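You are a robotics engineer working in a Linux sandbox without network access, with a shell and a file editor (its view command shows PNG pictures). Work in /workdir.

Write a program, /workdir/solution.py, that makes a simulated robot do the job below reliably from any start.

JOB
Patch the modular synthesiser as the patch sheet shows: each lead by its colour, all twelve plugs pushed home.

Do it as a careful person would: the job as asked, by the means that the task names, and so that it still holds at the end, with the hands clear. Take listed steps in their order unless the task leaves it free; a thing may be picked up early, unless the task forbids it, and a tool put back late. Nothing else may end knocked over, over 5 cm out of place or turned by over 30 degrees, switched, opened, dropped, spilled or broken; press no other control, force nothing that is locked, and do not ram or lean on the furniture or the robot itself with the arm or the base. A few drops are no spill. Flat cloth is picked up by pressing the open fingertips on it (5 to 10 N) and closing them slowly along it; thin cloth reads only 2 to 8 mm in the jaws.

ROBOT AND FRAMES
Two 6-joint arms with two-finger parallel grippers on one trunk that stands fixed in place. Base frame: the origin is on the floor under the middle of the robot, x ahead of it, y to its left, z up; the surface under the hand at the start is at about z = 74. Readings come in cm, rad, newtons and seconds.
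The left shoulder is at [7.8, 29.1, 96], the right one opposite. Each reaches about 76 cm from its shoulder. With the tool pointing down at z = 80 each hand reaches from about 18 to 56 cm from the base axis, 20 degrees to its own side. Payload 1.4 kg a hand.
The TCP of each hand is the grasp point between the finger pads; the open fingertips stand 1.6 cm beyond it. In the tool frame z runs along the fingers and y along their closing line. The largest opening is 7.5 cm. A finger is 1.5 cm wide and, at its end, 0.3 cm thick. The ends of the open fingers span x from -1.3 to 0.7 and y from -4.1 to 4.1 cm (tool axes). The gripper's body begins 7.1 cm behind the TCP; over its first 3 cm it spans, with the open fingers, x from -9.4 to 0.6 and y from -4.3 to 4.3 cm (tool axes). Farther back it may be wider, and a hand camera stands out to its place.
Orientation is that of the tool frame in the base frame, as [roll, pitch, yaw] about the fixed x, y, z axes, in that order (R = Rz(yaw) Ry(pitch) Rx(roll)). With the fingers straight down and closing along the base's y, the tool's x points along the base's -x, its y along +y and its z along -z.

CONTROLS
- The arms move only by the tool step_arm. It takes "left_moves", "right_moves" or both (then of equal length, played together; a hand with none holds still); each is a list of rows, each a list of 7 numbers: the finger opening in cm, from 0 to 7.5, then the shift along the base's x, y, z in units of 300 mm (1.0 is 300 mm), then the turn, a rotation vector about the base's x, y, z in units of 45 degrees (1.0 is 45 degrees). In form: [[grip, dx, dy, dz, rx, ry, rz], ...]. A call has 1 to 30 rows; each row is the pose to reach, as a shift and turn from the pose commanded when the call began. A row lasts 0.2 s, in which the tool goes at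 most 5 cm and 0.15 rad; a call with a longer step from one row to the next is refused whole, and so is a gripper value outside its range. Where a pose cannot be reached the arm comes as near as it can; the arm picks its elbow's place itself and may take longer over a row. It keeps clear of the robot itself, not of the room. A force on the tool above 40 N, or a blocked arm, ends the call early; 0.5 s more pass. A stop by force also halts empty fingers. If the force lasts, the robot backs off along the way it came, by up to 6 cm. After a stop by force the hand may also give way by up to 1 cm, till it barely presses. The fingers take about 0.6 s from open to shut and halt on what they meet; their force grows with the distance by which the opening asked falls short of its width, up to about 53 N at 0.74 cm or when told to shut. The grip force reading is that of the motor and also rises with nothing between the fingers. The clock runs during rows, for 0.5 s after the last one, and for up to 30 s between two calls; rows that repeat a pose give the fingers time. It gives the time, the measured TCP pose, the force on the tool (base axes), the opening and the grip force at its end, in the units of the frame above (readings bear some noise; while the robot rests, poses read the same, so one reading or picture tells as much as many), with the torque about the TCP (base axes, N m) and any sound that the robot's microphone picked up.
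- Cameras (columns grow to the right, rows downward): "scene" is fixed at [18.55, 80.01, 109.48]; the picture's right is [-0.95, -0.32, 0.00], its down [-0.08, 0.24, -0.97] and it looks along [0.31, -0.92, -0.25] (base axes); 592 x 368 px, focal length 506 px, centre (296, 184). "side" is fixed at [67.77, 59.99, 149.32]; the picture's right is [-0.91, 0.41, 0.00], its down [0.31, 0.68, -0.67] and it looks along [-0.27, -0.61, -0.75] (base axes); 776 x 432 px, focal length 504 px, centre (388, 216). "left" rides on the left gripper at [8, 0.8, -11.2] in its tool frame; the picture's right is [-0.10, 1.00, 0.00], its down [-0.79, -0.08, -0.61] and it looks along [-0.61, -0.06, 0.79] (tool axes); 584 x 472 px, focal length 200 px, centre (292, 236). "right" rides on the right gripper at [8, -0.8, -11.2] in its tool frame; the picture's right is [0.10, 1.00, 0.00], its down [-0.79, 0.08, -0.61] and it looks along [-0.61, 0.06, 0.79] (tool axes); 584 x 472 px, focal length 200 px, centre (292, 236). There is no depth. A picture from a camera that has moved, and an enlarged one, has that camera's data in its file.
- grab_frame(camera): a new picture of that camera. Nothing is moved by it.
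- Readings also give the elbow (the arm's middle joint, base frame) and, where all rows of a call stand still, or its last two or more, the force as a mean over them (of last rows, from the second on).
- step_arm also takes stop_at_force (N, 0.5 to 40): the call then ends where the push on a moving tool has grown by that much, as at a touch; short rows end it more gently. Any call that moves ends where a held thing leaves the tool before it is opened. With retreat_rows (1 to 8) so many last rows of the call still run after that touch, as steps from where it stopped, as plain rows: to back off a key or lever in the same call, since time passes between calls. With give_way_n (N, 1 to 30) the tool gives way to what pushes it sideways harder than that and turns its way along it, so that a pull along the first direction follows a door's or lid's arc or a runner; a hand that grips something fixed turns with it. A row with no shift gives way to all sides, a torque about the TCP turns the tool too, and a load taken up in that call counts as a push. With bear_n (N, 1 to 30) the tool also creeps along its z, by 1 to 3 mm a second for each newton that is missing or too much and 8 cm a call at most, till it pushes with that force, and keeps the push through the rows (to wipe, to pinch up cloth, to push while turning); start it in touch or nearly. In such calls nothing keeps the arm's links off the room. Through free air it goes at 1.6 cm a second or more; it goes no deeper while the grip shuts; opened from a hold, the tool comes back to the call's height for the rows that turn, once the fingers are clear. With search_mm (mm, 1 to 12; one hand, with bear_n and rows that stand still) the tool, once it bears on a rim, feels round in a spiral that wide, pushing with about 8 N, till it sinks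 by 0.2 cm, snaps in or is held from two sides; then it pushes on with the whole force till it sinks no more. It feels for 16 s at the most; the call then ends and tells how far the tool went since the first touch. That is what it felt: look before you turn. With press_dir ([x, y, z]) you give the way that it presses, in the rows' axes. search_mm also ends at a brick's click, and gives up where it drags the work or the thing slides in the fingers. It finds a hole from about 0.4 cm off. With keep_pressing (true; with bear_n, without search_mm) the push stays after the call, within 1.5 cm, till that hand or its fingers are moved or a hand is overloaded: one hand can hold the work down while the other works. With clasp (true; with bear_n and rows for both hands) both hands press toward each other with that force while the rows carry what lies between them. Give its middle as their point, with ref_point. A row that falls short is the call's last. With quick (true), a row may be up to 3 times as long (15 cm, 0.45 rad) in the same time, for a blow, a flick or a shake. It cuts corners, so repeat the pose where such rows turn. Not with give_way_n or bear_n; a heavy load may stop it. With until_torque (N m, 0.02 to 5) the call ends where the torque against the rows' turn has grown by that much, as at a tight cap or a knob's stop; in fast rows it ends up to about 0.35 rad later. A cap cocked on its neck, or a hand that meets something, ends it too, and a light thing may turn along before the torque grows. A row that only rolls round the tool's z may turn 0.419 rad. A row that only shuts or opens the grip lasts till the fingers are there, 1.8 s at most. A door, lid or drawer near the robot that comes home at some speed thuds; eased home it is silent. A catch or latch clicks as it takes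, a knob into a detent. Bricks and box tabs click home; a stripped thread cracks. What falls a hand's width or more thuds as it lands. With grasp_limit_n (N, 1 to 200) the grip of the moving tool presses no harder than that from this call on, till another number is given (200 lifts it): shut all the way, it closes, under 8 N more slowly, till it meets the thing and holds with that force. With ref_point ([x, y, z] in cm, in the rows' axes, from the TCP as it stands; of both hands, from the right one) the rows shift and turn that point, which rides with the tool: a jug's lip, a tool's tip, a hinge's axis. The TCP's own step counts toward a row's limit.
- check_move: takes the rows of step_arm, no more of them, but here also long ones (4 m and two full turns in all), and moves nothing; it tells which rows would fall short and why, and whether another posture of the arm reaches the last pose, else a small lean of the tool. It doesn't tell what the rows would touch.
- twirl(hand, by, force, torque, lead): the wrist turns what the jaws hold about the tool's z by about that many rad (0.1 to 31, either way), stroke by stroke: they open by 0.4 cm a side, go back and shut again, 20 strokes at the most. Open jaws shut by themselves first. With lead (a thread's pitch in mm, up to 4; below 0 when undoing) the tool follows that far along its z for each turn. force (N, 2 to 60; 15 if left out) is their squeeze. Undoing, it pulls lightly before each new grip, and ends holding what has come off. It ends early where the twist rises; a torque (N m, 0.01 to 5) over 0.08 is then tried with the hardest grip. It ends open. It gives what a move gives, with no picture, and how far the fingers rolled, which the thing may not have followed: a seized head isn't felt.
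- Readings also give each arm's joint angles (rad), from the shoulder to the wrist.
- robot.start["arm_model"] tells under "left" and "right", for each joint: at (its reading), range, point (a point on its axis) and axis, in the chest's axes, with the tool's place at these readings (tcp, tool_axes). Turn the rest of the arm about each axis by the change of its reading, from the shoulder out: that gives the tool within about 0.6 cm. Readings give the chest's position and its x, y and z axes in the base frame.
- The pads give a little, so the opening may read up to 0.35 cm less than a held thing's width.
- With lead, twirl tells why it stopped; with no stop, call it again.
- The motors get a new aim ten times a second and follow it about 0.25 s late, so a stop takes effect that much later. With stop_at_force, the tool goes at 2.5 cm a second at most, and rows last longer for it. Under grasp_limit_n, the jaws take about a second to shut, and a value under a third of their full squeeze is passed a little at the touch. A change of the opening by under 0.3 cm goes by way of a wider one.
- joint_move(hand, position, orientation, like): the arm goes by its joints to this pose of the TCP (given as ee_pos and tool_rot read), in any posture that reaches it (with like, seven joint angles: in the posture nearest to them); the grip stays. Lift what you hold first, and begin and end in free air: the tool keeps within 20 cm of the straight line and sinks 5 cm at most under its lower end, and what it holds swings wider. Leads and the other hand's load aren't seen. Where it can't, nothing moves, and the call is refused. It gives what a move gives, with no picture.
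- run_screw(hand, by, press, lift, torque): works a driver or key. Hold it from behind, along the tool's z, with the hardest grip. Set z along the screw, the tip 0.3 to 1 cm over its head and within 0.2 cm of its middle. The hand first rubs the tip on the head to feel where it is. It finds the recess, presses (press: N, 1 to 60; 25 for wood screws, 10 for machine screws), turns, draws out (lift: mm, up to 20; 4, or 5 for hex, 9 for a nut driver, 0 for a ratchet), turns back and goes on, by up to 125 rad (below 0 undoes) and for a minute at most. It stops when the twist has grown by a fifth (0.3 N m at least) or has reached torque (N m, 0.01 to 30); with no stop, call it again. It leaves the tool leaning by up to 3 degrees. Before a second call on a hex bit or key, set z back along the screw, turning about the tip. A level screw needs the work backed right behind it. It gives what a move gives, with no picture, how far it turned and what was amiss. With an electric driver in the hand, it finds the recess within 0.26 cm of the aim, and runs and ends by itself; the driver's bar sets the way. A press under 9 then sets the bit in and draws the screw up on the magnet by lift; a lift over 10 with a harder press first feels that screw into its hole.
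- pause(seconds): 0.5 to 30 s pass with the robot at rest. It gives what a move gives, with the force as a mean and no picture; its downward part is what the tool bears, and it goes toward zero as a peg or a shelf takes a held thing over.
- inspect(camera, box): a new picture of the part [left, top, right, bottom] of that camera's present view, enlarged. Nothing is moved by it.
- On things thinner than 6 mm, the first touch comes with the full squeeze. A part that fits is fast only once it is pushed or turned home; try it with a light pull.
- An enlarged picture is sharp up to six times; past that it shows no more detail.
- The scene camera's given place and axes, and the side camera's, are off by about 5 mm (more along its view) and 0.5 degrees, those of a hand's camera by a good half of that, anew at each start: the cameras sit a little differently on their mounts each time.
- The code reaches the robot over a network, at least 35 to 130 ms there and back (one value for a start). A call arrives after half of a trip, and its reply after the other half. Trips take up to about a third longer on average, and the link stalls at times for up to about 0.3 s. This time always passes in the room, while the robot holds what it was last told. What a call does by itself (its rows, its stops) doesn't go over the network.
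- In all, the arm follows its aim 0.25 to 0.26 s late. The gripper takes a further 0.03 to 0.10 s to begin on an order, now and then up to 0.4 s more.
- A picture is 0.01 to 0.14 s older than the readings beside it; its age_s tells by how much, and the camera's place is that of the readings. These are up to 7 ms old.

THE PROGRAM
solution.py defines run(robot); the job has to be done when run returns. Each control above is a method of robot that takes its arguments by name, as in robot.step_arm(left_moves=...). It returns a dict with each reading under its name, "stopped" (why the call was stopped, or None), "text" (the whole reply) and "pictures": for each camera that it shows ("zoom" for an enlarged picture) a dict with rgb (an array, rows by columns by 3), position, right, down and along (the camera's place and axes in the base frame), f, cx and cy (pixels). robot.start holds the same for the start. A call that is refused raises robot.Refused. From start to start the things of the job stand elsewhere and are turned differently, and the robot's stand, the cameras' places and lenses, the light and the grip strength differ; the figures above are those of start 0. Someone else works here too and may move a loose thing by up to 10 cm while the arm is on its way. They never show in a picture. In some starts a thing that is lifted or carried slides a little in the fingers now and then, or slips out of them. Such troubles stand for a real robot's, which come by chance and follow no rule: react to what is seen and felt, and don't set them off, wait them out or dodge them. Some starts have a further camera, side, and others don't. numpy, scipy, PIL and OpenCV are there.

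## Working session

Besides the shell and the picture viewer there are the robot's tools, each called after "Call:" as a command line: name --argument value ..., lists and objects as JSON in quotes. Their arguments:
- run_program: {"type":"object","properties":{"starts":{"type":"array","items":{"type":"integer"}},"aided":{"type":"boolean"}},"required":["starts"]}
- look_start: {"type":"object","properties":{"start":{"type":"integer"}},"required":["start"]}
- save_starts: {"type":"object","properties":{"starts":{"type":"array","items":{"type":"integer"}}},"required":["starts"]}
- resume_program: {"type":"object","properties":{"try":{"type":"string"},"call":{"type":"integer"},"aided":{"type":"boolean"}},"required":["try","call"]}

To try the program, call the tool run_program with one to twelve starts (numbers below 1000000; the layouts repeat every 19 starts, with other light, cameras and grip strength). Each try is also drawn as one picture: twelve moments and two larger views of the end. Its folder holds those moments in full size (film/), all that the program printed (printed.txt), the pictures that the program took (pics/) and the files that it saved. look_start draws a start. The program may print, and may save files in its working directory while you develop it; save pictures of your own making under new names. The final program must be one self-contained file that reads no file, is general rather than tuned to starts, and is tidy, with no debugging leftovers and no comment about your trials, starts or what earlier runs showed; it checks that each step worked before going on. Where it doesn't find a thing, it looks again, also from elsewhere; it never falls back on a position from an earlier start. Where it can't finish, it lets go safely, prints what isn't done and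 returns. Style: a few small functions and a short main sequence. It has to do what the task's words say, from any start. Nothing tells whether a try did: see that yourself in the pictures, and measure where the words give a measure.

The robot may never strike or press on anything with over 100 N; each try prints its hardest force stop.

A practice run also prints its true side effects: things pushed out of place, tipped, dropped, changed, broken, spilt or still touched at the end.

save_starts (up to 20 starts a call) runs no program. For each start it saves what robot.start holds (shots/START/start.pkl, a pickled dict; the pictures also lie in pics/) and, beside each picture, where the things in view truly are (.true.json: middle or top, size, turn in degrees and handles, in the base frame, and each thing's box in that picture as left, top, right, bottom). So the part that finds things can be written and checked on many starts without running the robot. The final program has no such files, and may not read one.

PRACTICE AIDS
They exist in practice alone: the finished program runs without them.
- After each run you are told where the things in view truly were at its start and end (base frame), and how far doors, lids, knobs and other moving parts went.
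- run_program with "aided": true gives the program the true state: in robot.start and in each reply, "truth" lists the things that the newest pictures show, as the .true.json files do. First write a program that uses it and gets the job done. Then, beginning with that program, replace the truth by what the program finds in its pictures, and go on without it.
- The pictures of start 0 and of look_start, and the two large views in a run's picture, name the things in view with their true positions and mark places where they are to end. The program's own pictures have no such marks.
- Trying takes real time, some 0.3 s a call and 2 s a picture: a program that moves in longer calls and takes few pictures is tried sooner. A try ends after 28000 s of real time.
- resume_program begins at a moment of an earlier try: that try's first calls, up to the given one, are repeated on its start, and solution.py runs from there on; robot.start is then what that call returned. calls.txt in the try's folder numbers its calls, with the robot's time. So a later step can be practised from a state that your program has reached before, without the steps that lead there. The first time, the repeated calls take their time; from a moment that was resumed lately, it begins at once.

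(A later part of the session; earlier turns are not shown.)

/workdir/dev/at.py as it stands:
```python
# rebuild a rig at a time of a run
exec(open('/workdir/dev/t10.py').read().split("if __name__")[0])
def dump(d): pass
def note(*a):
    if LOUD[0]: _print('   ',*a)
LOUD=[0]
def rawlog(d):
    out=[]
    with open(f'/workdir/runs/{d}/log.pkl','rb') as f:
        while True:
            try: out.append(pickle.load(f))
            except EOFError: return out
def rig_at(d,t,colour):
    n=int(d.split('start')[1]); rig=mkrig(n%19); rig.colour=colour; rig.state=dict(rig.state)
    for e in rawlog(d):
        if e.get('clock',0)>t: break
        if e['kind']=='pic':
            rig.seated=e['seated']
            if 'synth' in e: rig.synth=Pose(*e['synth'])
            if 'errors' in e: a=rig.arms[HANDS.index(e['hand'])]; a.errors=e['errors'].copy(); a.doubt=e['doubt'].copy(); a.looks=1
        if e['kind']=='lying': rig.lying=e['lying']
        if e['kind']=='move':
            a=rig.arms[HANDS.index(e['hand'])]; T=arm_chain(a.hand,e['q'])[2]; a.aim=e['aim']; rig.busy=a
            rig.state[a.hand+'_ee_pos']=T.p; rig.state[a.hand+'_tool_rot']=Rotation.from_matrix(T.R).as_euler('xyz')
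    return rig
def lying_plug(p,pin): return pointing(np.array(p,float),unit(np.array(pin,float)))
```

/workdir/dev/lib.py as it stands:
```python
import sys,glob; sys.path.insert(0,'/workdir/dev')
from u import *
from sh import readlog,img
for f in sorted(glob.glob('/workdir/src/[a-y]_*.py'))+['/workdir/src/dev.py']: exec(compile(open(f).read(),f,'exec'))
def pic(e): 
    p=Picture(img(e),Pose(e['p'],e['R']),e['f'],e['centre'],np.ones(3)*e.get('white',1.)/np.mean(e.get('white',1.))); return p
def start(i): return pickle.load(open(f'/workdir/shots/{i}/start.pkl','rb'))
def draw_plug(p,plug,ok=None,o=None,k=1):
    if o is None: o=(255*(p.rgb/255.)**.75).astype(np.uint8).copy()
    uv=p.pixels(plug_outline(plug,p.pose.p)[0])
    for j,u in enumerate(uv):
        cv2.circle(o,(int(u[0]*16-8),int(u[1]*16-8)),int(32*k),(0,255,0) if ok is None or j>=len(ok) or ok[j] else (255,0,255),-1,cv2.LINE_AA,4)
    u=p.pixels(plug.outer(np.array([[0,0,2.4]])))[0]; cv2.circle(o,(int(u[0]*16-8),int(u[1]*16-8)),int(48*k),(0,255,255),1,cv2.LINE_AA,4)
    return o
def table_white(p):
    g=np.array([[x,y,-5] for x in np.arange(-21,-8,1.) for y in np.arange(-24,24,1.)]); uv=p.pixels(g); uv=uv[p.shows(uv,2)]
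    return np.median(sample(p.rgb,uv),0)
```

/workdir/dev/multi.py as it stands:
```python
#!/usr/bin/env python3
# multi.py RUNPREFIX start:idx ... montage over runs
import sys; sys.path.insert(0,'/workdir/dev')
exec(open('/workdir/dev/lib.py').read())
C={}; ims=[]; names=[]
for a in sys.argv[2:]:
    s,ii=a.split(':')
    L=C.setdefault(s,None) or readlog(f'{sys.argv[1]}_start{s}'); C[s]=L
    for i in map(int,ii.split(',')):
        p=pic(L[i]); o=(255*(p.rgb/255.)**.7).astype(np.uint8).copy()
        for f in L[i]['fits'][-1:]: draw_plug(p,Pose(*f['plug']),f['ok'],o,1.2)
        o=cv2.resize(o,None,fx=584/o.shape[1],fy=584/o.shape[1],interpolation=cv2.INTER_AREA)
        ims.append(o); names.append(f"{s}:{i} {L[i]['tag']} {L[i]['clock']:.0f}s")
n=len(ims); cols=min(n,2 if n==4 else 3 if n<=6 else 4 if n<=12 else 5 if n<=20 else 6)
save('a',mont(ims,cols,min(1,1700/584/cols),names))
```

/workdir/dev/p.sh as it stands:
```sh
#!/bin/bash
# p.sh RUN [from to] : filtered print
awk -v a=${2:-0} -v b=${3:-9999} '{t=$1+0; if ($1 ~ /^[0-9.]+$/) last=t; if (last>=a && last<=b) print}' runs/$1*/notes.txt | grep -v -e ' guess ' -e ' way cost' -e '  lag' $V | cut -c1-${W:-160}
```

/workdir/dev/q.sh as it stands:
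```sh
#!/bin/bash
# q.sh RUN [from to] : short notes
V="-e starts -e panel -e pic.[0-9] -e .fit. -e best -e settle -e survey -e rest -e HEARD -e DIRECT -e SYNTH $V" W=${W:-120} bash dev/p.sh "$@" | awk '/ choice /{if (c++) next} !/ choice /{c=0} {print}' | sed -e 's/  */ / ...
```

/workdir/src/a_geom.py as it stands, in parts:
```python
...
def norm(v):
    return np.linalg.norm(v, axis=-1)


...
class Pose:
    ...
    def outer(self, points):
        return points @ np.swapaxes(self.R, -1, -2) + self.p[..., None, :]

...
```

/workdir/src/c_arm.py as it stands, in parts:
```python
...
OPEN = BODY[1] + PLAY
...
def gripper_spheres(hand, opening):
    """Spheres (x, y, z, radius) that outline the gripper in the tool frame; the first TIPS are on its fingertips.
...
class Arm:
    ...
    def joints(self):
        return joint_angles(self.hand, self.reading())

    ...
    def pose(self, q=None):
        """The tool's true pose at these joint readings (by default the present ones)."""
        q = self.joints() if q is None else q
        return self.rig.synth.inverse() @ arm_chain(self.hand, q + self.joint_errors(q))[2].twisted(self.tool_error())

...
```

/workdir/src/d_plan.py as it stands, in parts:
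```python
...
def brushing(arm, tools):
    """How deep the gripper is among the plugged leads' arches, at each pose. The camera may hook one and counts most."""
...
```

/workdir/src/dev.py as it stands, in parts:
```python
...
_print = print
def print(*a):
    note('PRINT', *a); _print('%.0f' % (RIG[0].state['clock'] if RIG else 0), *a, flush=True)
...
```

View /workdir/view/a.png

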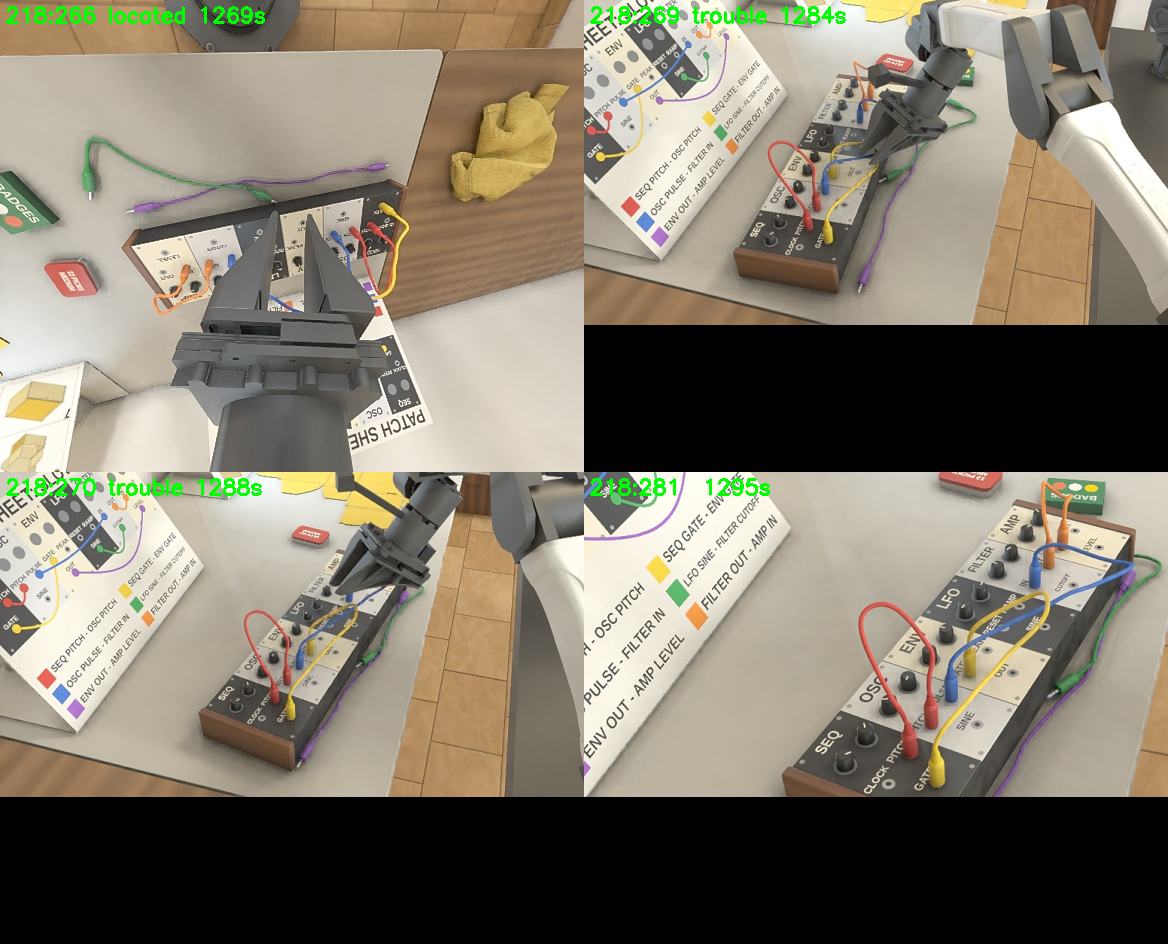

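```bash
cd /workdir; cat > dev/t102.py <<'EOF'
exec(open('/workdir/dev/at.py').read())
M=[e for e in rawlog('024_start218') if e['kind']=='move' and 1269<e['clock']<1289]
for e in M: _print(e['clock'],e['hand'],e['n'],e['aim'],e['q'])
rig=rig_at('024_start218',1277.7,'green'); a=rig.arms[0]
goal=a.pose(np.array([e['aim'] for e in M if e['hand']=='left'][1]))
W=np.vstack([a.joints(),[e['aim'] for e in M if e['hand']=='left'][:2]])
q=np.linspace(W[0],W[-1],25); T=a.pose(q); S_=gripper_spheres('left',OPEN)
for t,b in zip([T[k] for k in range(25)],brushing(a,T)):
    P=t.outer(S_[:,:3]); k=np.argmax(np.minimum(P[:,0],2)-P[:,2]*.5)
    _print(t.p,'b %.2f'%b,'rearmost low',P[k],S_[k,:3],'cam',P[-1])
EOF
python3 dev/t102.py
```

```text
1269.4 right 17 [0.45 0.79 0.85 1.43 0.26 0.6 ] [0.46 0.81 0.87 1.41 0.25 0.61]
1276.9 right 17 [-0.6  -0.42  1.21  0.99 -0.01 -0.  ] [-0.6  -0.44  1.23  0.99 -0.01  0.01]
1277.6 right 1 [-0.6  -0.42  1.21  0.99 -0.01 -0.  ] [-0.6  -0.43  1.23  0.99 -0.01  0.01]
1280.7 left 12 [-0.31  0.56  0.91  1.07  0.28  0.69] [-0.3   0.58  0.89  1.08  0.26  0.68]
1283.6 left 12 [-0.95  1.25  0.71  1.13  0.47  1.16] [-0.88  1.25  0.66  1.19  0.58  1.13]
1287.2 left 9 [-1.1   0.85  1.04  1.35  0.5   1.48] [-1.05  0.9   1.06  1.26  0.61  1.44]
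[-23.48  49.3   52.23] b 0.00 rearmost low [-21.61  48.87  51.08] [ 0.7 -1.4  1.6] cam [-35.03  43.63  47.28]
[-20.96  49.26  51.08] b 0.00 rearmost low [-19.21  48.75  49.79] [ 0.7 -1.4  1.6] cam [-33.16  44.37  46.92]
[-18.41  48.93  49.82] b 0.00 rearmost low [-16.8   48.35  48.38] [ 0.7 -1.4  1.6] cam [-31.16  44.89  46.46]
[-15.87  48.3   48.43] b 0.00 rearmost low [-13.89  47.6   47.89] [-0.45 -1.4   1.6 ] cam [-29.06  45.17  45.92]
[-13.38  47.37  46.93] b 0.00 rearmost low [-11.48  46.56  46.23] [-0.45 -1.4   1.6 ] cam [-26.89  45.19  45.3 ]
[-10.96  46.15  45.33] b 0.00 rearmost low [-9.18 45.23 44.47] [-0.45 -1.4   1.6 ] cam [-24.67  44.96  44.59]
[-8.65 44.64 43.62] b 0.00 rearmost low [-7.01 43.64 42.61] [-0.45 -1.4   1.6 ] cam [-22.43  44.46  43.8 ]
[-6.48 42.86 41.81] b 0.00 rearmost low [-4.99 41.79 40.65] [-0.45 -1.4   1.6 ] cam [-20.2   43.69  42.92]
[-4.49 40.84 39.91] b 0.00 rearmost low [-3.17 39.71 38.6 ] [-0.45 -1.4   1.6 ] cam [-18.    42.65  41.96]
[-2.71 38.58 37.91] b 0.00 rearmost low [-1.56 37.42 36.48] [-0.45 -1.4   1.6 ] cam [-15.88  41.34  40.92]
[-1.15 36.11 35.84] b 0.00 rearmost low [ 0.72 37.21 35.65] [-0.45  1.4   1.6 ] cam [-13.84  39.77  39.79]
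[ 0.16 33.47 33.68] b 0.00 rearmost low [ 1.87 34.01 33.16] [-0.45  0.85  1.6 ] cam [-11.93  37.95  38.57]
[ 1.19 30.68 31.45] b 0.00 rearmost low [ 2.05 29.94 29.97] [-0.45 -0.85  1.6 ] cam [-10.17  35.88  37.27]
[ 1.94 27.77 29.16] b 0.00 rearmost low [ 2.05 27.97 27.23] [ 0.7  -0.85  1.6 ] cam [-8.6  33.59 35.88]
[ 2.39 24.78 26.8 ] b 0.00 rearmost low [ 2.06 24.81 24.59] [ 0.7 -1.4  1.6] cam [-7.23 31.09 34.4 ]
[ 2.54 21.75 24.38] b 0.00 rearmost low [ 2.11 21.94 22.2 ] [ 0.7 -1.4  1.6] cam [-6.09 28.4  32.82]
[ 2.37 18.69 21.92] b 0.00 rearmost low [ 2.22 17.99 19.87] [-0.45 -1.4   1.6 ] cam [-5.21 25.56 31.16]
[ 1.89 15.67 19.41] b 0.00 rearmost low [ 2.06 15.22 17.6 ] [-0.45 -0.85  1.6 ] cam [-4.61 22.58 29.41]
[ 1.11 12.7  16.86] b 0.00 rearmost low [ 2.65 12.48 15.83] [-0.45  0.85  1.6 ] cam [-4.3  19.5  27.56]
[ 0.03  9.82 14.28] b 0.00 rearmost low [ 2.    9.49 13.42] [-0.45  1.4   1.6 ] cam [-4.3  16.35 25.62]
[-1.34  7.08 11.68] b 0.09 rearmost low [ 0.68  7.74 10.95] [0.7 1.4 1.6] cam [-4.61 13.18 23.6 ]
[-2.97  4.49  9.05] b 0.17 rearmost low [-0.92  4.99  8.31] [0.7 1.4 1.6] cam [-5.25 10.01 21.48]
[-4.85  2.1   6.42] b 0.00 rearmost low [-2.78  2.44  5.64] [0.7 1.4 1.6] cam [-6.22  6.9  19.27]
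[-6.96 -0.07  3.78] b 0.00 rearmost low [-4.88  0.11  2.97] [0.7 1.4 1.6] cam [-7.51  3.87 16.98]
[-9.26 -1.99  1.15] b 0.00 rearmost low [-7.2  -1.97  0.29] [0.7 1.4 1.6] cam [-9.12  0.97 14.61]
```

```bash
cd /workdir; for a in 023_start191:855 023_start191:901 023_start192:203 023_start197:576 024_start211:512 024_start211:1125 024_start213:554 024_start213:911 024_start216:401; do d=${a%:*}; t=${a#*:}; echo "== $a"; awk -v t=$t '$1>=t-9 && $1<=t+0.6' runs/$d/notes.txt | grep -v -e short -e starts -e ' fit ' -e best -e panel -e settle -e guess -e rest -e ' pic ' -e closeview -e choice -e lying| tail -7 | sed 's/  */ /g' | cut -c1-150; done
```

```text
== 023_start191:855
 849.8 way cost 1.2 (1.2) [-5. 0. 3.] [-5. 0. 18.]
 853.9 lag [ 3.7 5.3 3.2 12.9 -2. 4. ] [0.4, -1.0, 7.7]
 853.9 ASTRAY 7.8 [-0.87 1.45 0.46 1.51 0.59 -2.04] [-0.88 1.38 0.43 1.44 0.61 -2.06]
 854.8 HALTED [-0.08 5.4 2. 26.71 -6.34 0.3 ] 0.8999999999999773 None
 854.8 PRINT green: the left arm was held up on its way
 854.8 place [-18.34 -9.19 -4.4 ] [-0.82 -0.58 0. ] 2.5
 854.8 way cost 0.7 (0.7) [-5. 0. 3.] [0. 0. 3.]
== 023_start191:901
 893.8 way cost 4.0 (4.0) [0. 0. 0.] [0. 0. 3.]
 897.2 lag [-2. -0.2 2. -4.3 2. -1.3] [-2.6, 0.1, -1.0]
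 900.6 lag [-10.1 2.6 1.4 -3.5 -9.7 -3.5] [3.0, 3.8, 3.6]
 900.6 ASTRAY 6.2 [-1.01 1.11 0.98 0.41 0.5 -0.52] [-0.96 1.08 0.97 0.43 0.57 -0.5 ]
 901.4 HALTED [ -4.06 3.95 -4.5 -8.62 -29.96 -4.61] 0.7999999999999545 None
 901.4 PRINT green: the left arm was held up on its way
== 023_start192:203
 197.9 way cost 3.2 (1.3) [-10. 0. 3.] [-5. 0. 3.]
 201.8 lag [17.4 4.7 9.2 16.2 8.2 0.4] [0.2, -12.7, 11.4]
 201.8 ASTRAY 12.0 [-0.25 1.46 0.46 1.52 0.58 -2.04] [-0.34 1.4 0.38 1.42 0.51 -2.04]
 202.7 HALTED [ 4.74 20.65 -27.14 25.13 8.05 -0.04] 0.8999999999999773 None
 202.7 PRINT orange: the left arm was held up on its way
 202.7 place [-12.99 -4.75 -4.4 ] [-0.34 0.94 0. ] -1.4
 202.7 way cost 1.1 (1.1) [-5. 0. 3.] [0. 0. 3.]
== 023_start197:576
 569.8 way cost 0.8 (0.8) [0. 0. 0.] [-5. 0. 3.]
 573.5 lag [ 2. 1. -2. -2.7 -1.1 1.9] [-2.0, -0.6, 0.2]
 573.5 in hand green [ -3.48 -10.22 6.19] [-0.31 0. -0.95] | err [ 0.04 -0.52 0.19] tilt 18/2
 575.7 STOP stopped in row 4 (left hand): the force on the tool passed its limit at 40 N (the readings are from after the stop); the commanded pose is
 575.7 PRINT green: the left arm was held up on its way
 575.7 place [-18.12 5. -4.4 ] [-0.64 0.77 0. ] 3.9
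 575.7 way cost 1.8 (1.8) [-5. 0. 12.] [0. 0. 7.]
== 024_start211:512
 507.6 lag [-2.4 -0.1 1. 1.1 2.8 -2.3] [0.0, 0.3, -2.1]
 507.6 way cost 0.8 (0.8) [0. 0. 7.] [0. 0. 0.]
 509.7 lag [ 2.5 1.7 -3.1 1.5 0.2 2. ] [-1.8, 0.7, 0.0]
 510.5 lag [ 2.4 1.7 -3.1 1.6 0.2 1.9] [-1.2, -1.4, 0.3]
 510.5 in hand orange [ -0.37 -12.04 5.65] [-0.14 0.04 -0.99]
 512.1 STOP stopped in row 3 (left hand): the held thing left the tool; the commanded pose is now the measured one
 512.1 PRINT Trouble: the left arm was held up on its way
== 024_start211:1125
1120.3 lag [ 2.7 -0.6 1.3 1.6 0.3 -0.5] [1.9, 1.1, -0.9]
1123.9 lag [ 5.1 0.9 4.1 10.2 8.2 -1.9] [4.5, -2.2, 1.9]
1123.9 ASTRAY 5.1 [ 0.77 0.28 2.39 0.54 0.25 -1.68] [ 0.75 0.26 2.35 0.48 0.18 -1.67]
1124.9 HALTED [ 3.61 -0.41 1.8 21.84 18.7 -1.84] 1.0 None
1124.9 PRINT Trouble: the left arm was held up on its way
1124.9 place [-11.49 25.39 -4.4 ] [-0.17 0.99 0. ] -1.5
1124.9 way cost 0.2 (0.2) [0. 0. 0.] [0. 0. 0.]
== 024_start213:554
 549.7 lag [-0.8 -0.7 -3.1 4.9 -0.6 -1. ] [2.2, 0.4, -0.9]
 549.7 place [-10.61 -22.86 -4.4 ] [-0.09 -1. 0. ] 1.6
 549.7 way cost 1.1 (1.1) [0. 0. 3.] [0. 0. 7.]
 553.7 STOP stopped in row 13 (right hand): the arm was blocked; the commanded pose is now the measured one
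 553.7 PRINT Trouble: the right arm was held up on its way
 553.7 place [-10.61 -22.86 -4.4 ] [-0.09 -1. 0. ] 1.6
 553.7 way cost 0.7 (0.7) [-5. 0. 3.] [0. 0. 7.]
== 024_start213:911
 906.1 way cost 2.7 (2.6) [0. 0. 0.] [-5. 0. 12.]
 910.0 lag [ -1.7 20.1 -28.6 -2. -1.2 -4.3] [-1.3, -0.2, 0.7]
 910.0 ASTRAY 7.6 [ 0.08 1.4 0.49 1.52 -0.41 -0.2 ] [ 0.09 1.12 0.75 1.53 -0.4 -0.17]
 910.8 HALTED [-1.33 0.1 -0.57 0.75 0.18 0.71] 0.7999999999999545 None
 910.8 PRINT Trouble: the left arm was held up on its way
 910.8 way cost 2.4 (2.4) [-5. 0. 12.] [0. 0. 0.]
== 024_start216:401
 400.5 lag [-21.8 -20.3 28. 14. 10.8 -7.4] [-3.8, -1.5, -1.5]
 400.5 ASTRAY 7.7 [ 0.48 0.24 3.01 -1.34 0.47 -0.19] [ 0.59 0.51 2.76 -1.42 0.38 -0.15]
 401.3 HALTED [ -1.97 -4.19 -2.16 -18.91 -4.61 -2.05] 0.8000000000000114 None
 401.3 PRINT Trouble: the left arm was held up on its way
 401.3 ===== plug_in red 1
 401.3 survey left [-13.79 7.7 27.58] ['10.1', '3.7'] [-13.89 6.63 27.71]
 401.3 way cost 1.2 (1.2) [0. 0. 7.] [0. 0. 0.]
```

```bash
cd /workdir; V="-e short -e way -e guess -e lag -e CYCLE -e closeview -e pulled -e lying -e held -e place -e hand -e side -e lean -e pushed" W=110 bash dev/q.sh 024_start210 610 1250; 
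```

```text
 610.8 SEATED SEQ GATE yellow [-3.4 17.5 1.] [-0. 0. -1.] | err [-0.74 0.09 0.] tilt 0/1
 610.8 ===== AFRESH yellow 1
 618.8 width 1.04 [0.03 -0.09 0.11]
 652.3 ===== plug_in yellow 0
 656.4 found yellow [-15.81 22.21 -4.4] [-0.68 0.73 -0.] | err [-0.82 0.1 0.] tilt 90/90
 656.4 found yellow [-14.27 -8.03 -4.4] [0.3 -0.95 -0.] | err [-0.7 0.05 0.] tilt 90/89
 672.7 close yellow [-14.28 -8.04 -4.34] [0.3 -0.95 -0.] | err [-0.71 0.03 0.06] tilt 90/89
 678.2 width 1.05 [-0.1 -0.18 -0.12]
 702.1 SEATED ENV GATE yellow [0. 5.25 1.] [0. 0. -1.] | err [-0.8 0.14 0.] tilt 0/1
 702.1 ===== plug_in yellow 1
 706.6 found yellow [-13.55 18.05 -4.36] [-0.71 -0.7 -0.] | err [-0.79 0.03 0.04] tilt 90/87
 718.4 close yellow [-13.64 18.02 -4.4] [-0.73 -0.68 0.] | err [-0.88 0.01 0.] tilt 90/87
 727.2 width 0.02 [-1.13 0.42 -1.42]
 730.9 PRINT Trouble: the jaws didn't close on the plug alone
 730.9 ===== plug_in yellow 1
 734.5 found yellow [-13.58 18.03 -4.36] [-0.71 -0.7 -0.] | err [-0.82 0.02 0.04] tilt 90/87
 738.1 close yellow [-13.63 18.04 -4.4] [-0.73 -0.69 -0.] | err [-0.87 0.02 0.] tilt 90/87
 746.9 width 0.01 [-0.94 0.62 -1.57]
 750.6 PRINT Trouble: the jaws didn't close on the plug alone
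 755.9 ===== plug_in yellow 1
 761.3 found yellow [-13.57 18.08 -4.39] [-0.71 -0.7 0.] | err [-0.81 0.06 0.01] tilt 90/87
 775.1 close yellow [-13.66 18.01 -4.37] [-0.73 -0.69 0.01] | err [-0.9 -0. 0.03] tilt 90/87
 784.4 width 0.0 [-1.25 0.71 -1.51]
 788.0 PRINT Trouble: the jaws didn't close on the plug alone
 788.0 ===== plug_in yellow 1
 791.8 found yellow [-13.55 18.01 -4.4] [-0.73 -0.69 -0.] | err [-0.79 -0.01 0.] tilt 90/87
 797.7 close yellow [-13.59 18.05 -4.4] [-0.73 -0.69 -0.] | err [-0.83 0.04 0.] tilt 90/87
 802.6 width 1.06 [0.51 -0.41 0.11]
 814.5 ===== AFRESH yellow 1
 823.4 width 1.13 [0.24 -0.02 0.22]
 858.0 ===== plug_in yellow 0
 862.3 found yellow [-7.27 -2.61 -4.4] [0.39 -0.92 -0.] | err [-0.69 0.06 0.] tilt 90/87
 862.3 found yellow [-17.88 20.79 -4.26] [0.29 0.86 -0.43] | err [-1.3 -0.7 0.14] tilt 65/90
 868.1 close yellow [-17.47 21.5 -4.4] [0.52 0.85 -0.] | err [-0.9 0.01 0.] tilt 90/90
 871.3 close yellow [-17.48 21.52 -4.39] [0.52 0.86 -0.] | err [-0.9 0.03 0.01] tilt 90/90
 876.5 width 1.06 [0.1 0.2 -0.12]
 919.1 SEATED SEQ GATE yellow [-3.4 17.5 1.] [-0. 0. -1.] | err [-0.94 0.11 -0.6] tilt 0/1
 926.3 width 1.07 [-0.08 -0.03 0.05]
 938.4 ===== plug_in yellow 1
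 942.1 found yellow [-6.3 -1.74 -4.4] [-0. -0.96 -0.26] | err [-0.46 -0.19 -0.1] tilt 75/82
 958.4 UNLOCATED
 963.2 close yellow [-3.19 2.3 -4.4] [0.1 -0.95 -0.29] | err [2.65 3.85 -0.1] tilt 73/82
 963.2 PRINT Trouble: the yellow plug can't be gripped where it lies
 968.3 ===== plug_in yellow 1
 973.5 found yellow [-6.49 -1.52 -4.4] [-0.05 -0.97 -0.26] | err [-0.65 0.03 -0.1] tilt 75/82
 982.6 UNLOCATED
 987.5 PRINT Trouble: the yellow plug isn't where it was seen
 996.2 ===== plug_in yellow 1
1001.4 found yellow [-6.46 -1.53 -4.39] [-0.15 -0.99 -0.] | err [-0.63 0.02 -0.09] tilt 90/82
1017.4 UNLOCATED
1021.5 close yellow [-6.99 -1.33 -4.07] [-0.11 -0.98 -0.14] | err [-1.15 0.22 0.23] tilt 82/82
1028.6 width 0.01 [0.01 0.03 -0.34]
1031.3 PRINT Trouble: the jaws didn't close on the plug alone
1031.3 ===== plug_in yellow 1
1036.8 found yellow [-6.57 -1.72 -4.4] [-0.03 -0.97 -0.24] | err [-0.63 -0.08 -0.1] tilt 76/83
1053.9 close yellow [-6.71 -1.59 -4.3] [-0.11 -0.99 -0.] | err [-0.77 0.05 -0.] tilt 90/83
1070.1 close yellow [-6.72 -1.58 -4.25] [-0.08 -0.99 -0.13] | err [-0.78 0.06 0.05] tilt 83/83
1075.3 width 0.01 [-0.21 0.1 -0.15]
1077.8 PRINT Trouble: the jaws didn't close on the plug alone
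1077.8 ===== AFRESH yellow 1
1085.0 width 1.05 [-0.21 0.1 -0.01]
1119.5 ===== plug_in yellow 0
1123.3 found yellow [-11.67 16.29 -4.33] [-0.23 0.97 -0.] | err [-1.2 0.16 -0.03] tilt 90/86
1123.3 found yellow [-17.82 -13.35 -4.12] [-0.47 -0.84 -0.28] | err [-1.19 0.1 0.08] tilt 74/72
1130.3 close yellow [-17.89 -13.26 -4.11] [-0.47 -0.83 -0.29] | err [-1.26 0.18 0.09] tilt 73/72
1135.8 width 1.04 [-0.02 0.12 0.1]
1206.7 PRINT Trouble: the yellow plug didn't enter ENV GATE
1231.4 ===== plug_in yellow 0
1236.8 found yellow [-15.77 -14.25 -4.34] [-0.86 -0.51 0.] | err [-1.06 0.03 -0.04] tilt 90/81
1236.8 found yellow [-9.97 15.36 -4.35] [-0.12 0.99 0.] | err [-1.09 0.33 -0.25] tilt 90/89
1249.7 close yellow [-10.1 15.14 -4.03] [-0.12 0.99 -0.] | err [-1.21 0.11 0.07] tilt 90/89
```

```bash
cd /workdir; python3 - <<'EOF'
import glob,re,numpy as np
for d in sorted(glob.glob('runs/02[34]_start*')):
    E=[np.array(re.search(r'err \[([^\]]*)\]',l).group(1).split(),float)[:2] for l in open(d+'/notes.txt') if 'SEATED' in l and 'err' in l]
    E=np.array([e for e in E if np.abs(e).max()<3]); print(d[5:],np.linalg.norm(E-E[0],axis=1).round(1))
EOF
grep -n "pic .* took" runs/024_start210/notes.txt | awk '$1~/:/{print}' | grep -E " (727|746|784|1028|1075)\.|:(1028|1075)"; V="-e short -e way -e guess -e lag -e closeview -e pulled -e lying -e held -e place" W=130 bash dev/q.sh 024_start210 702 730;  V="-e short -e way -e guess -e lag -e closeview -e pulled -e lying -e held -e place" W=130 bash dev/q.sh 024_start210 1135 1207
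```

```text
023_start190 [0.  0.1 0.1 0.2 0.2 0.1 0.3 0.2 0.1 0.3]
023_start191 [0.  0.1 0.  0.1 0.1 0.2 0.2 0.2 0.2]
023_start192 [0.  0.1 0.  0.  0.1 0.1 0.1 0.  0.  0.1]
023_start193 [0.  0.1 0.2 0.2 0.1 0.4 0.2 0.2 0.2 0.5]
023_start195 [0.  0.  0.  0.1 0.1 0.1 0.1 0.2 0.3 0. ]
023_start197 [0.  0.1 0.  0.  0.  0.2 0.  0.  0.  0.1]
023_start202 [0.  0.  0.1 0.1 0.  0.  0.1 0.  0.1 0. ]
023_start203 [0.  0.3 0.  0.  0.  0.1 0.1 0.3 0.1 0.1]
023_start204 [0.  0.5 0.1 0.  0.1 0.  0.  0.  0.  0. ]
023_start205 [0.  0.1 0.1 0.1 0.1 0.1 0.1 0.1 0.3 0.1]
023_start206 [0.  0.  0.1 0.1 0.  0.2 0.1 0.  0.  0.2]
023_start208 [0.  0.1 0.  0.  0.  0.1 0.  0.1 0.  0.1]
024_start209 [0.  0.2 0.2 0.1 0.2 0.1 0.1 0.1 0.2 0.1 0.2 0.1 0.  0.  0.1]
024_start210 [0.  0.1 0.  0.1 0.1 0.2 0.4 0.5 0.4 0.5]
024_start211 [0.  0.  0.  0.1 0.1 0.2 0.1]
024_start213 [0.  0.2 0.4 0.2 0.2 0.1 0.1 0.2 0.1 0.1 0.  0.3]
024_start215 [0.  0.1 0.1 0.  0.1 0.3 0.1 0.1 0.  0.1 0.2 0.1 0.1 0.2 0.3]
024_start216 [0.  0.1 0.1 0.1 0.  0.1 0.1 0.1 0.1 0.1 0.2 0.1 0.1 0.1]
024_start218 [0.  0.  0.  0.1 0.2 0.1 0.1 0.1 0.1 0.2 0.3]
024_start220 [0.  0.2 0.1 0.2 0.3 0.2 0.2 0.2 0.2 0.3 0.1 0.3 0.3 0.2 0.2 0.3]
024_start222 [0.  0.  0.1 0.1 0.1 0.1 0.1 0.2 0.1 0.1 0.1 0.2]
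024_start225 [0.  0.  0.  0.  0.1 0.  0.  0.1]
1302: 727.2 pic 147 side took real 1339
1357: 746.9 pic 153 side took real 1369
1432: 784.4 pic 160 side took real 1419
1887:1028.6 pic 208 side took real 1827
1987:1075.3 pic 218 side took real 1887
 702.1 SEATED ENV GATE yellow [0. 5.25 1.] [0. 0. -1.] | err [-0.8 0.14 0.] tilt 0/1
 702.1 ===== plug_in yellow 1
 706.6 found yellow [-13.55 18.05 -4.36] [-0.71 -0.7 -0.] | err [-0.79 0.03 0.04] tilt 90/87
 706.6 choice 4.7 l phi68 tilt-3 skew0 e0.59 aside-0.15 gap0.33 fault0.00 m4.7 tr0.00 SEQ GATE [-13.55 18.05 -4.36]
 718.4 close yellow [-13.64 18.02 -4.4] [-0.73 -0.68 0.] | err [-0.88 0.01 0.] tilt 90/87
 727.2 width 0.02 [-1.13 0.42 -1.42]
1135.8 width 1.04 [-0.02 0.12 0.1]
1141.4 in hand yellow [-0.66 5.34 5.15] [-0.06 -0.01 -1.] | err [-0.97 0.17 -0.05] tilt 4/1
1144.2 from side yellow [0.38 5.42 3.86] [0.08 0. -1.] | err [-0.74 0.15 0.06] tilt 5/3
1144.2 lean 0 gap 2.07 (2.07)
1151.9 CYCLE 0 [0.17 -0. 1.22] [0.04 -0.02 1.1]
1162.4 CYCLE 1 [0.2 0.07 1.25] [0.11 -0.02 1.1]
1171.9 CYCLE 2 [0.23 -0.05 1.21] [0.12 -0.12 1.09]
1175.1 in hand yellow [-0.5 5.06 5.43] [-0.06 -0.01 -1.] | err [-1.08 0.13 -0.07] tilt 4/2
1177.2 from side yellow [0.39 5.28 3.61] [0.11 0.01 -0.99] | err [-0.81 0.21 0.01] tilt 7/2
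1177.2 lean 0 gap 2.16 (2.16)
1184.8 CYCLE 0 [0.02 0.07 1.17] [-0.11 0.04 1.09]
1194.3 CYCLE 1 [0.45 -0.09 1.16] [0.33 -0.13 1.07]
1204.7 CYCLE 2 [0.29 0.1 1.18] [0.21 0.03 1.06]
1206.7 PRINT Trouble: the yellow plug didn't enter ENV GATE
```

```bash
cd /workdir; python3 dev/multi.py 024 210:147,153,208,218
```

```text
(no output)
```

View /workdir/view/a.png

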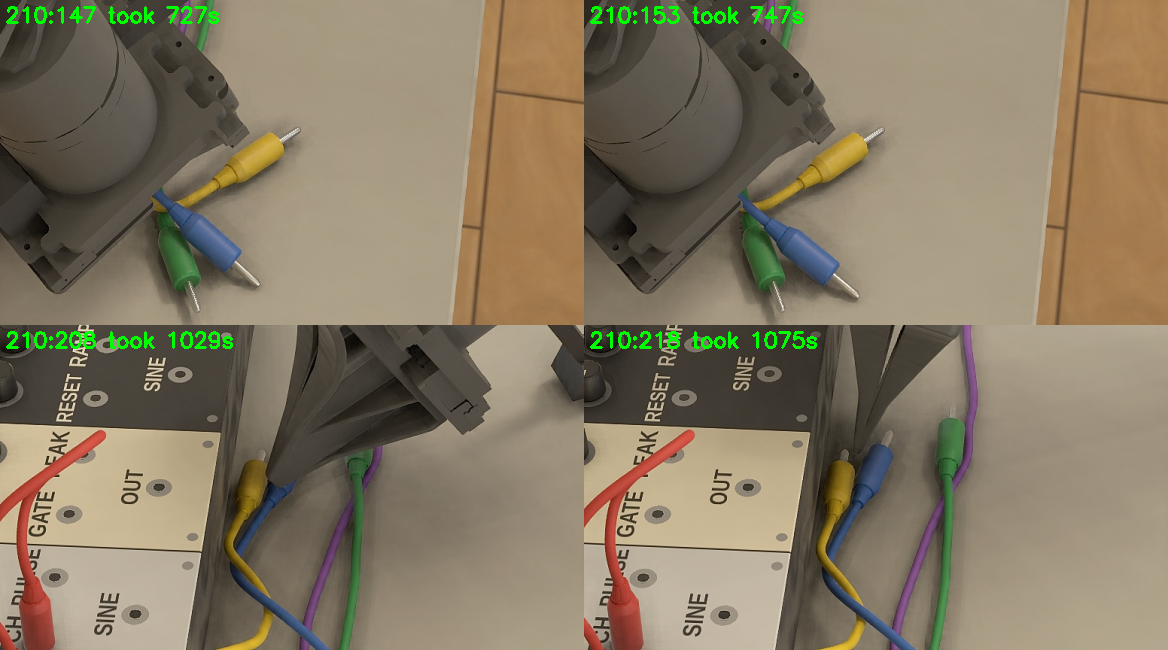

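```bash
cd /workdir; V="-e short -e way -e guess -e lag -e CYCLE -e closeview -e pulled -e lying -e held -e place -e hand -e side -e lean -e pushed" W=120 bash dev/q.sh 024_start213 215 760 ; grep " pic " runs/024_start213/notes.txt | awk '$1>240 && $1<345 {printf "%s:%s:%s:%s  ", $1,$3,$4,$5}'
```

```text
 218.6 ===== plug_in orange 0
 221.7 found orange [-14.24 -23.11 -4.4] [-0.74 -0.67 -0.]
 221.7 found orange [-15.54 0.78 -4.4] [-0.3 0.95 -0.]
 231.8 close orange [-15.53 0.82 -4.39] [-0.3 0.95 0.]
 238.0 width 1.03 [-0.24 0.09 -0.23]
 264.4 SEATED FILTER OUT orange [0. -12.25 1.] [-0. -0. -1.]
 264.4 ===== plug_in orange 1
 268.9 found orange [-6.59 -20.76 -4.37] [-0.24 0.97 -0.]
 275.4 PRINT Trouble: the orange plug isn't where it was seen
 279.2 ===== plug_in orange 1
 287.8 found orange [-6.49 -20.87 -4.4] [-0.27 0.96 0.]
 294.3 UNLOCATED
 299.7 close orange [-6.44 -20.98 -4.27] [-0.18 0.96 -0.21]
 305.9 PRINT Trouble: the orange plug isn't where it was seen
 313.2 ===== plug_in orange 1
 342.5 PRINT Trouble: no loose orange plug is in view
 342.5 ===== plug_in orange 1
 346.7 found orange [-6.58 -20.79 -4.39] [-0.23 0.97 -0.]
 362.8 UNLOCATED
 368.0 close orange [-6.4 -21.11 -4.31] [-0.18 0.96 -0.21]
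 373.2 close orange [-6.66 -20.77 -4.34] [-0.25 0.97 -0.]
 379.6 width 0.41 [0.65 -0.16 -0.23]
 393.4 ===== AFRESH orange 1
 403.2 width 1.09 [0.01 -0.02 -0.02]
 432.0 ===== plug_in orange 0
 437.4 found orange [-11.38 -7.4 -4.39] [0.67 0.74 -0.]
 437.4 found orange [-12.33 -24.48 -4.4] [-0.39 -0.92 -0.]
 452.1 close orange [-11.43 -7.38 -4.38] [0.69 0.73 -0.]
 458.0 width 1.06 [0.27 0.06 -0.22]
 494.1 SEATED FILTER OUT orange [0. -12.25 1.] [0. -0. -1.]
 494.1 ===== plug_in orange 1
 498.7 found orange [4.22 -14.31 0.62] [-0.84 -0.54 -0.]
 512.6 PRINT Trouble: the orange plug isn't where it was seen
 517.2 ===== plug_in orange 1
 527.9 found orange [4.33 -14.38 0.61] [-0.92 -0.39 -0.]
 533.9 close orange [4.43 -14.17 0.59] [-0.85 -0.5 -0.15]
 538.8 close orange [4.4 -14.33 0.67] [-0.89 -0.43 -0.15]
 547.3 width 0.27 [-0.11 0.04 -0.15]
 566.8 ===== plug_in orange 1
 595.5 PRINT Trouble: no loose orange plug is in view
 595.5 ===== plug_in orange 1
 619.3 PRINT Trouble: no loose orange plug is in view
 619.3 ===== AFRESH orange 1
 632.9 width 1.12 [0.01 -0.05 0.01]
 662.9 ===== plug_in orange 0
 670.8 found orange [-13.7 -24.19 -4.4] [-0.59 -0.79 -0.17]
 675.7 UNLOCATED
 680.7 PRINT Trouble: the orange plug isn't where it was seen
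 680.7 ===== plug_in orange 0
 686.3 found orange [-13.45 -23.9 -4.4] [-0.6 -0.78 -0.17]
 692.1 UNLOCATED
 696.2 close orange [-13.53 -23.64 -4.29] [-0.64 -0.77 -0.]
 701.4 width 0.0 [-0.48 0.26 -1.48]
 704.2 PRINT Trouble: the jaws didn't close on the plug alone
 709.8 ===== plug_in red 0
 715.2 found red [-21.91 11.92 -4.4] [0.08 1. -0.] | err [-0.02 0.07 0.] tilt 90/90
 715.2 found red [-23.94 -14.44 -4.4] [-0.07 -1. -0.] | err [0.01 0.04 0.] tilt 90/90
 722.5 close red [-21.97 12.02 -4.4] [0.07 1. -0.01] | err [-0.08 0.16 0.] tilt 89/90
 727.9 width 1.09 [0.21 -0.04 -0.23]
 754.4 SEATED SEQ PITCH red [0. 15.75 1.] [-0. 0. -1.] | err [-0.12 0.15 -0.7] tilt 0/3
247.1:51:right:real  247.1:52:right:real  249.0:53:scene:real  264.4:54:side:left  268.9:55:right:real  268.9:56:right:real  275.4:57:right:real  275.4:58:right:real  275.4:59:side:trouble  281.9:60:right:real  281.9:61:right:real  284.6:62:right:real  284.6:63:right:real  284.6:64:right:real  287.8:65:right:real  287.8:66:right:real  294.3:67:right:real  296.5:68:right:real  299.7:69:right:real  305.9:70:right:real  305.9:71:right:real  305.9:72:side:trouble  313.2:73:scene:real  319.2:74:left:real  323.0:75:left:real  323.0:76:left:real  326.1:77:left:real  326.1:78:left:real  326.1:79:left:real  326.1:80:left:real  326.1:81:left:real  332.3:82:left:real  332.3:83:left:real  337.6:84:left:real  337.6:85:left:real  342.5:86:left:real  342.5:87:left:real  342.5:88:side:trouble  
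```

```bash
cd /workdir; python3 dev/multi.py 024 213:55,56,58,60,61,71,74,75,82,83,86,87
```

```text
(no output)
```

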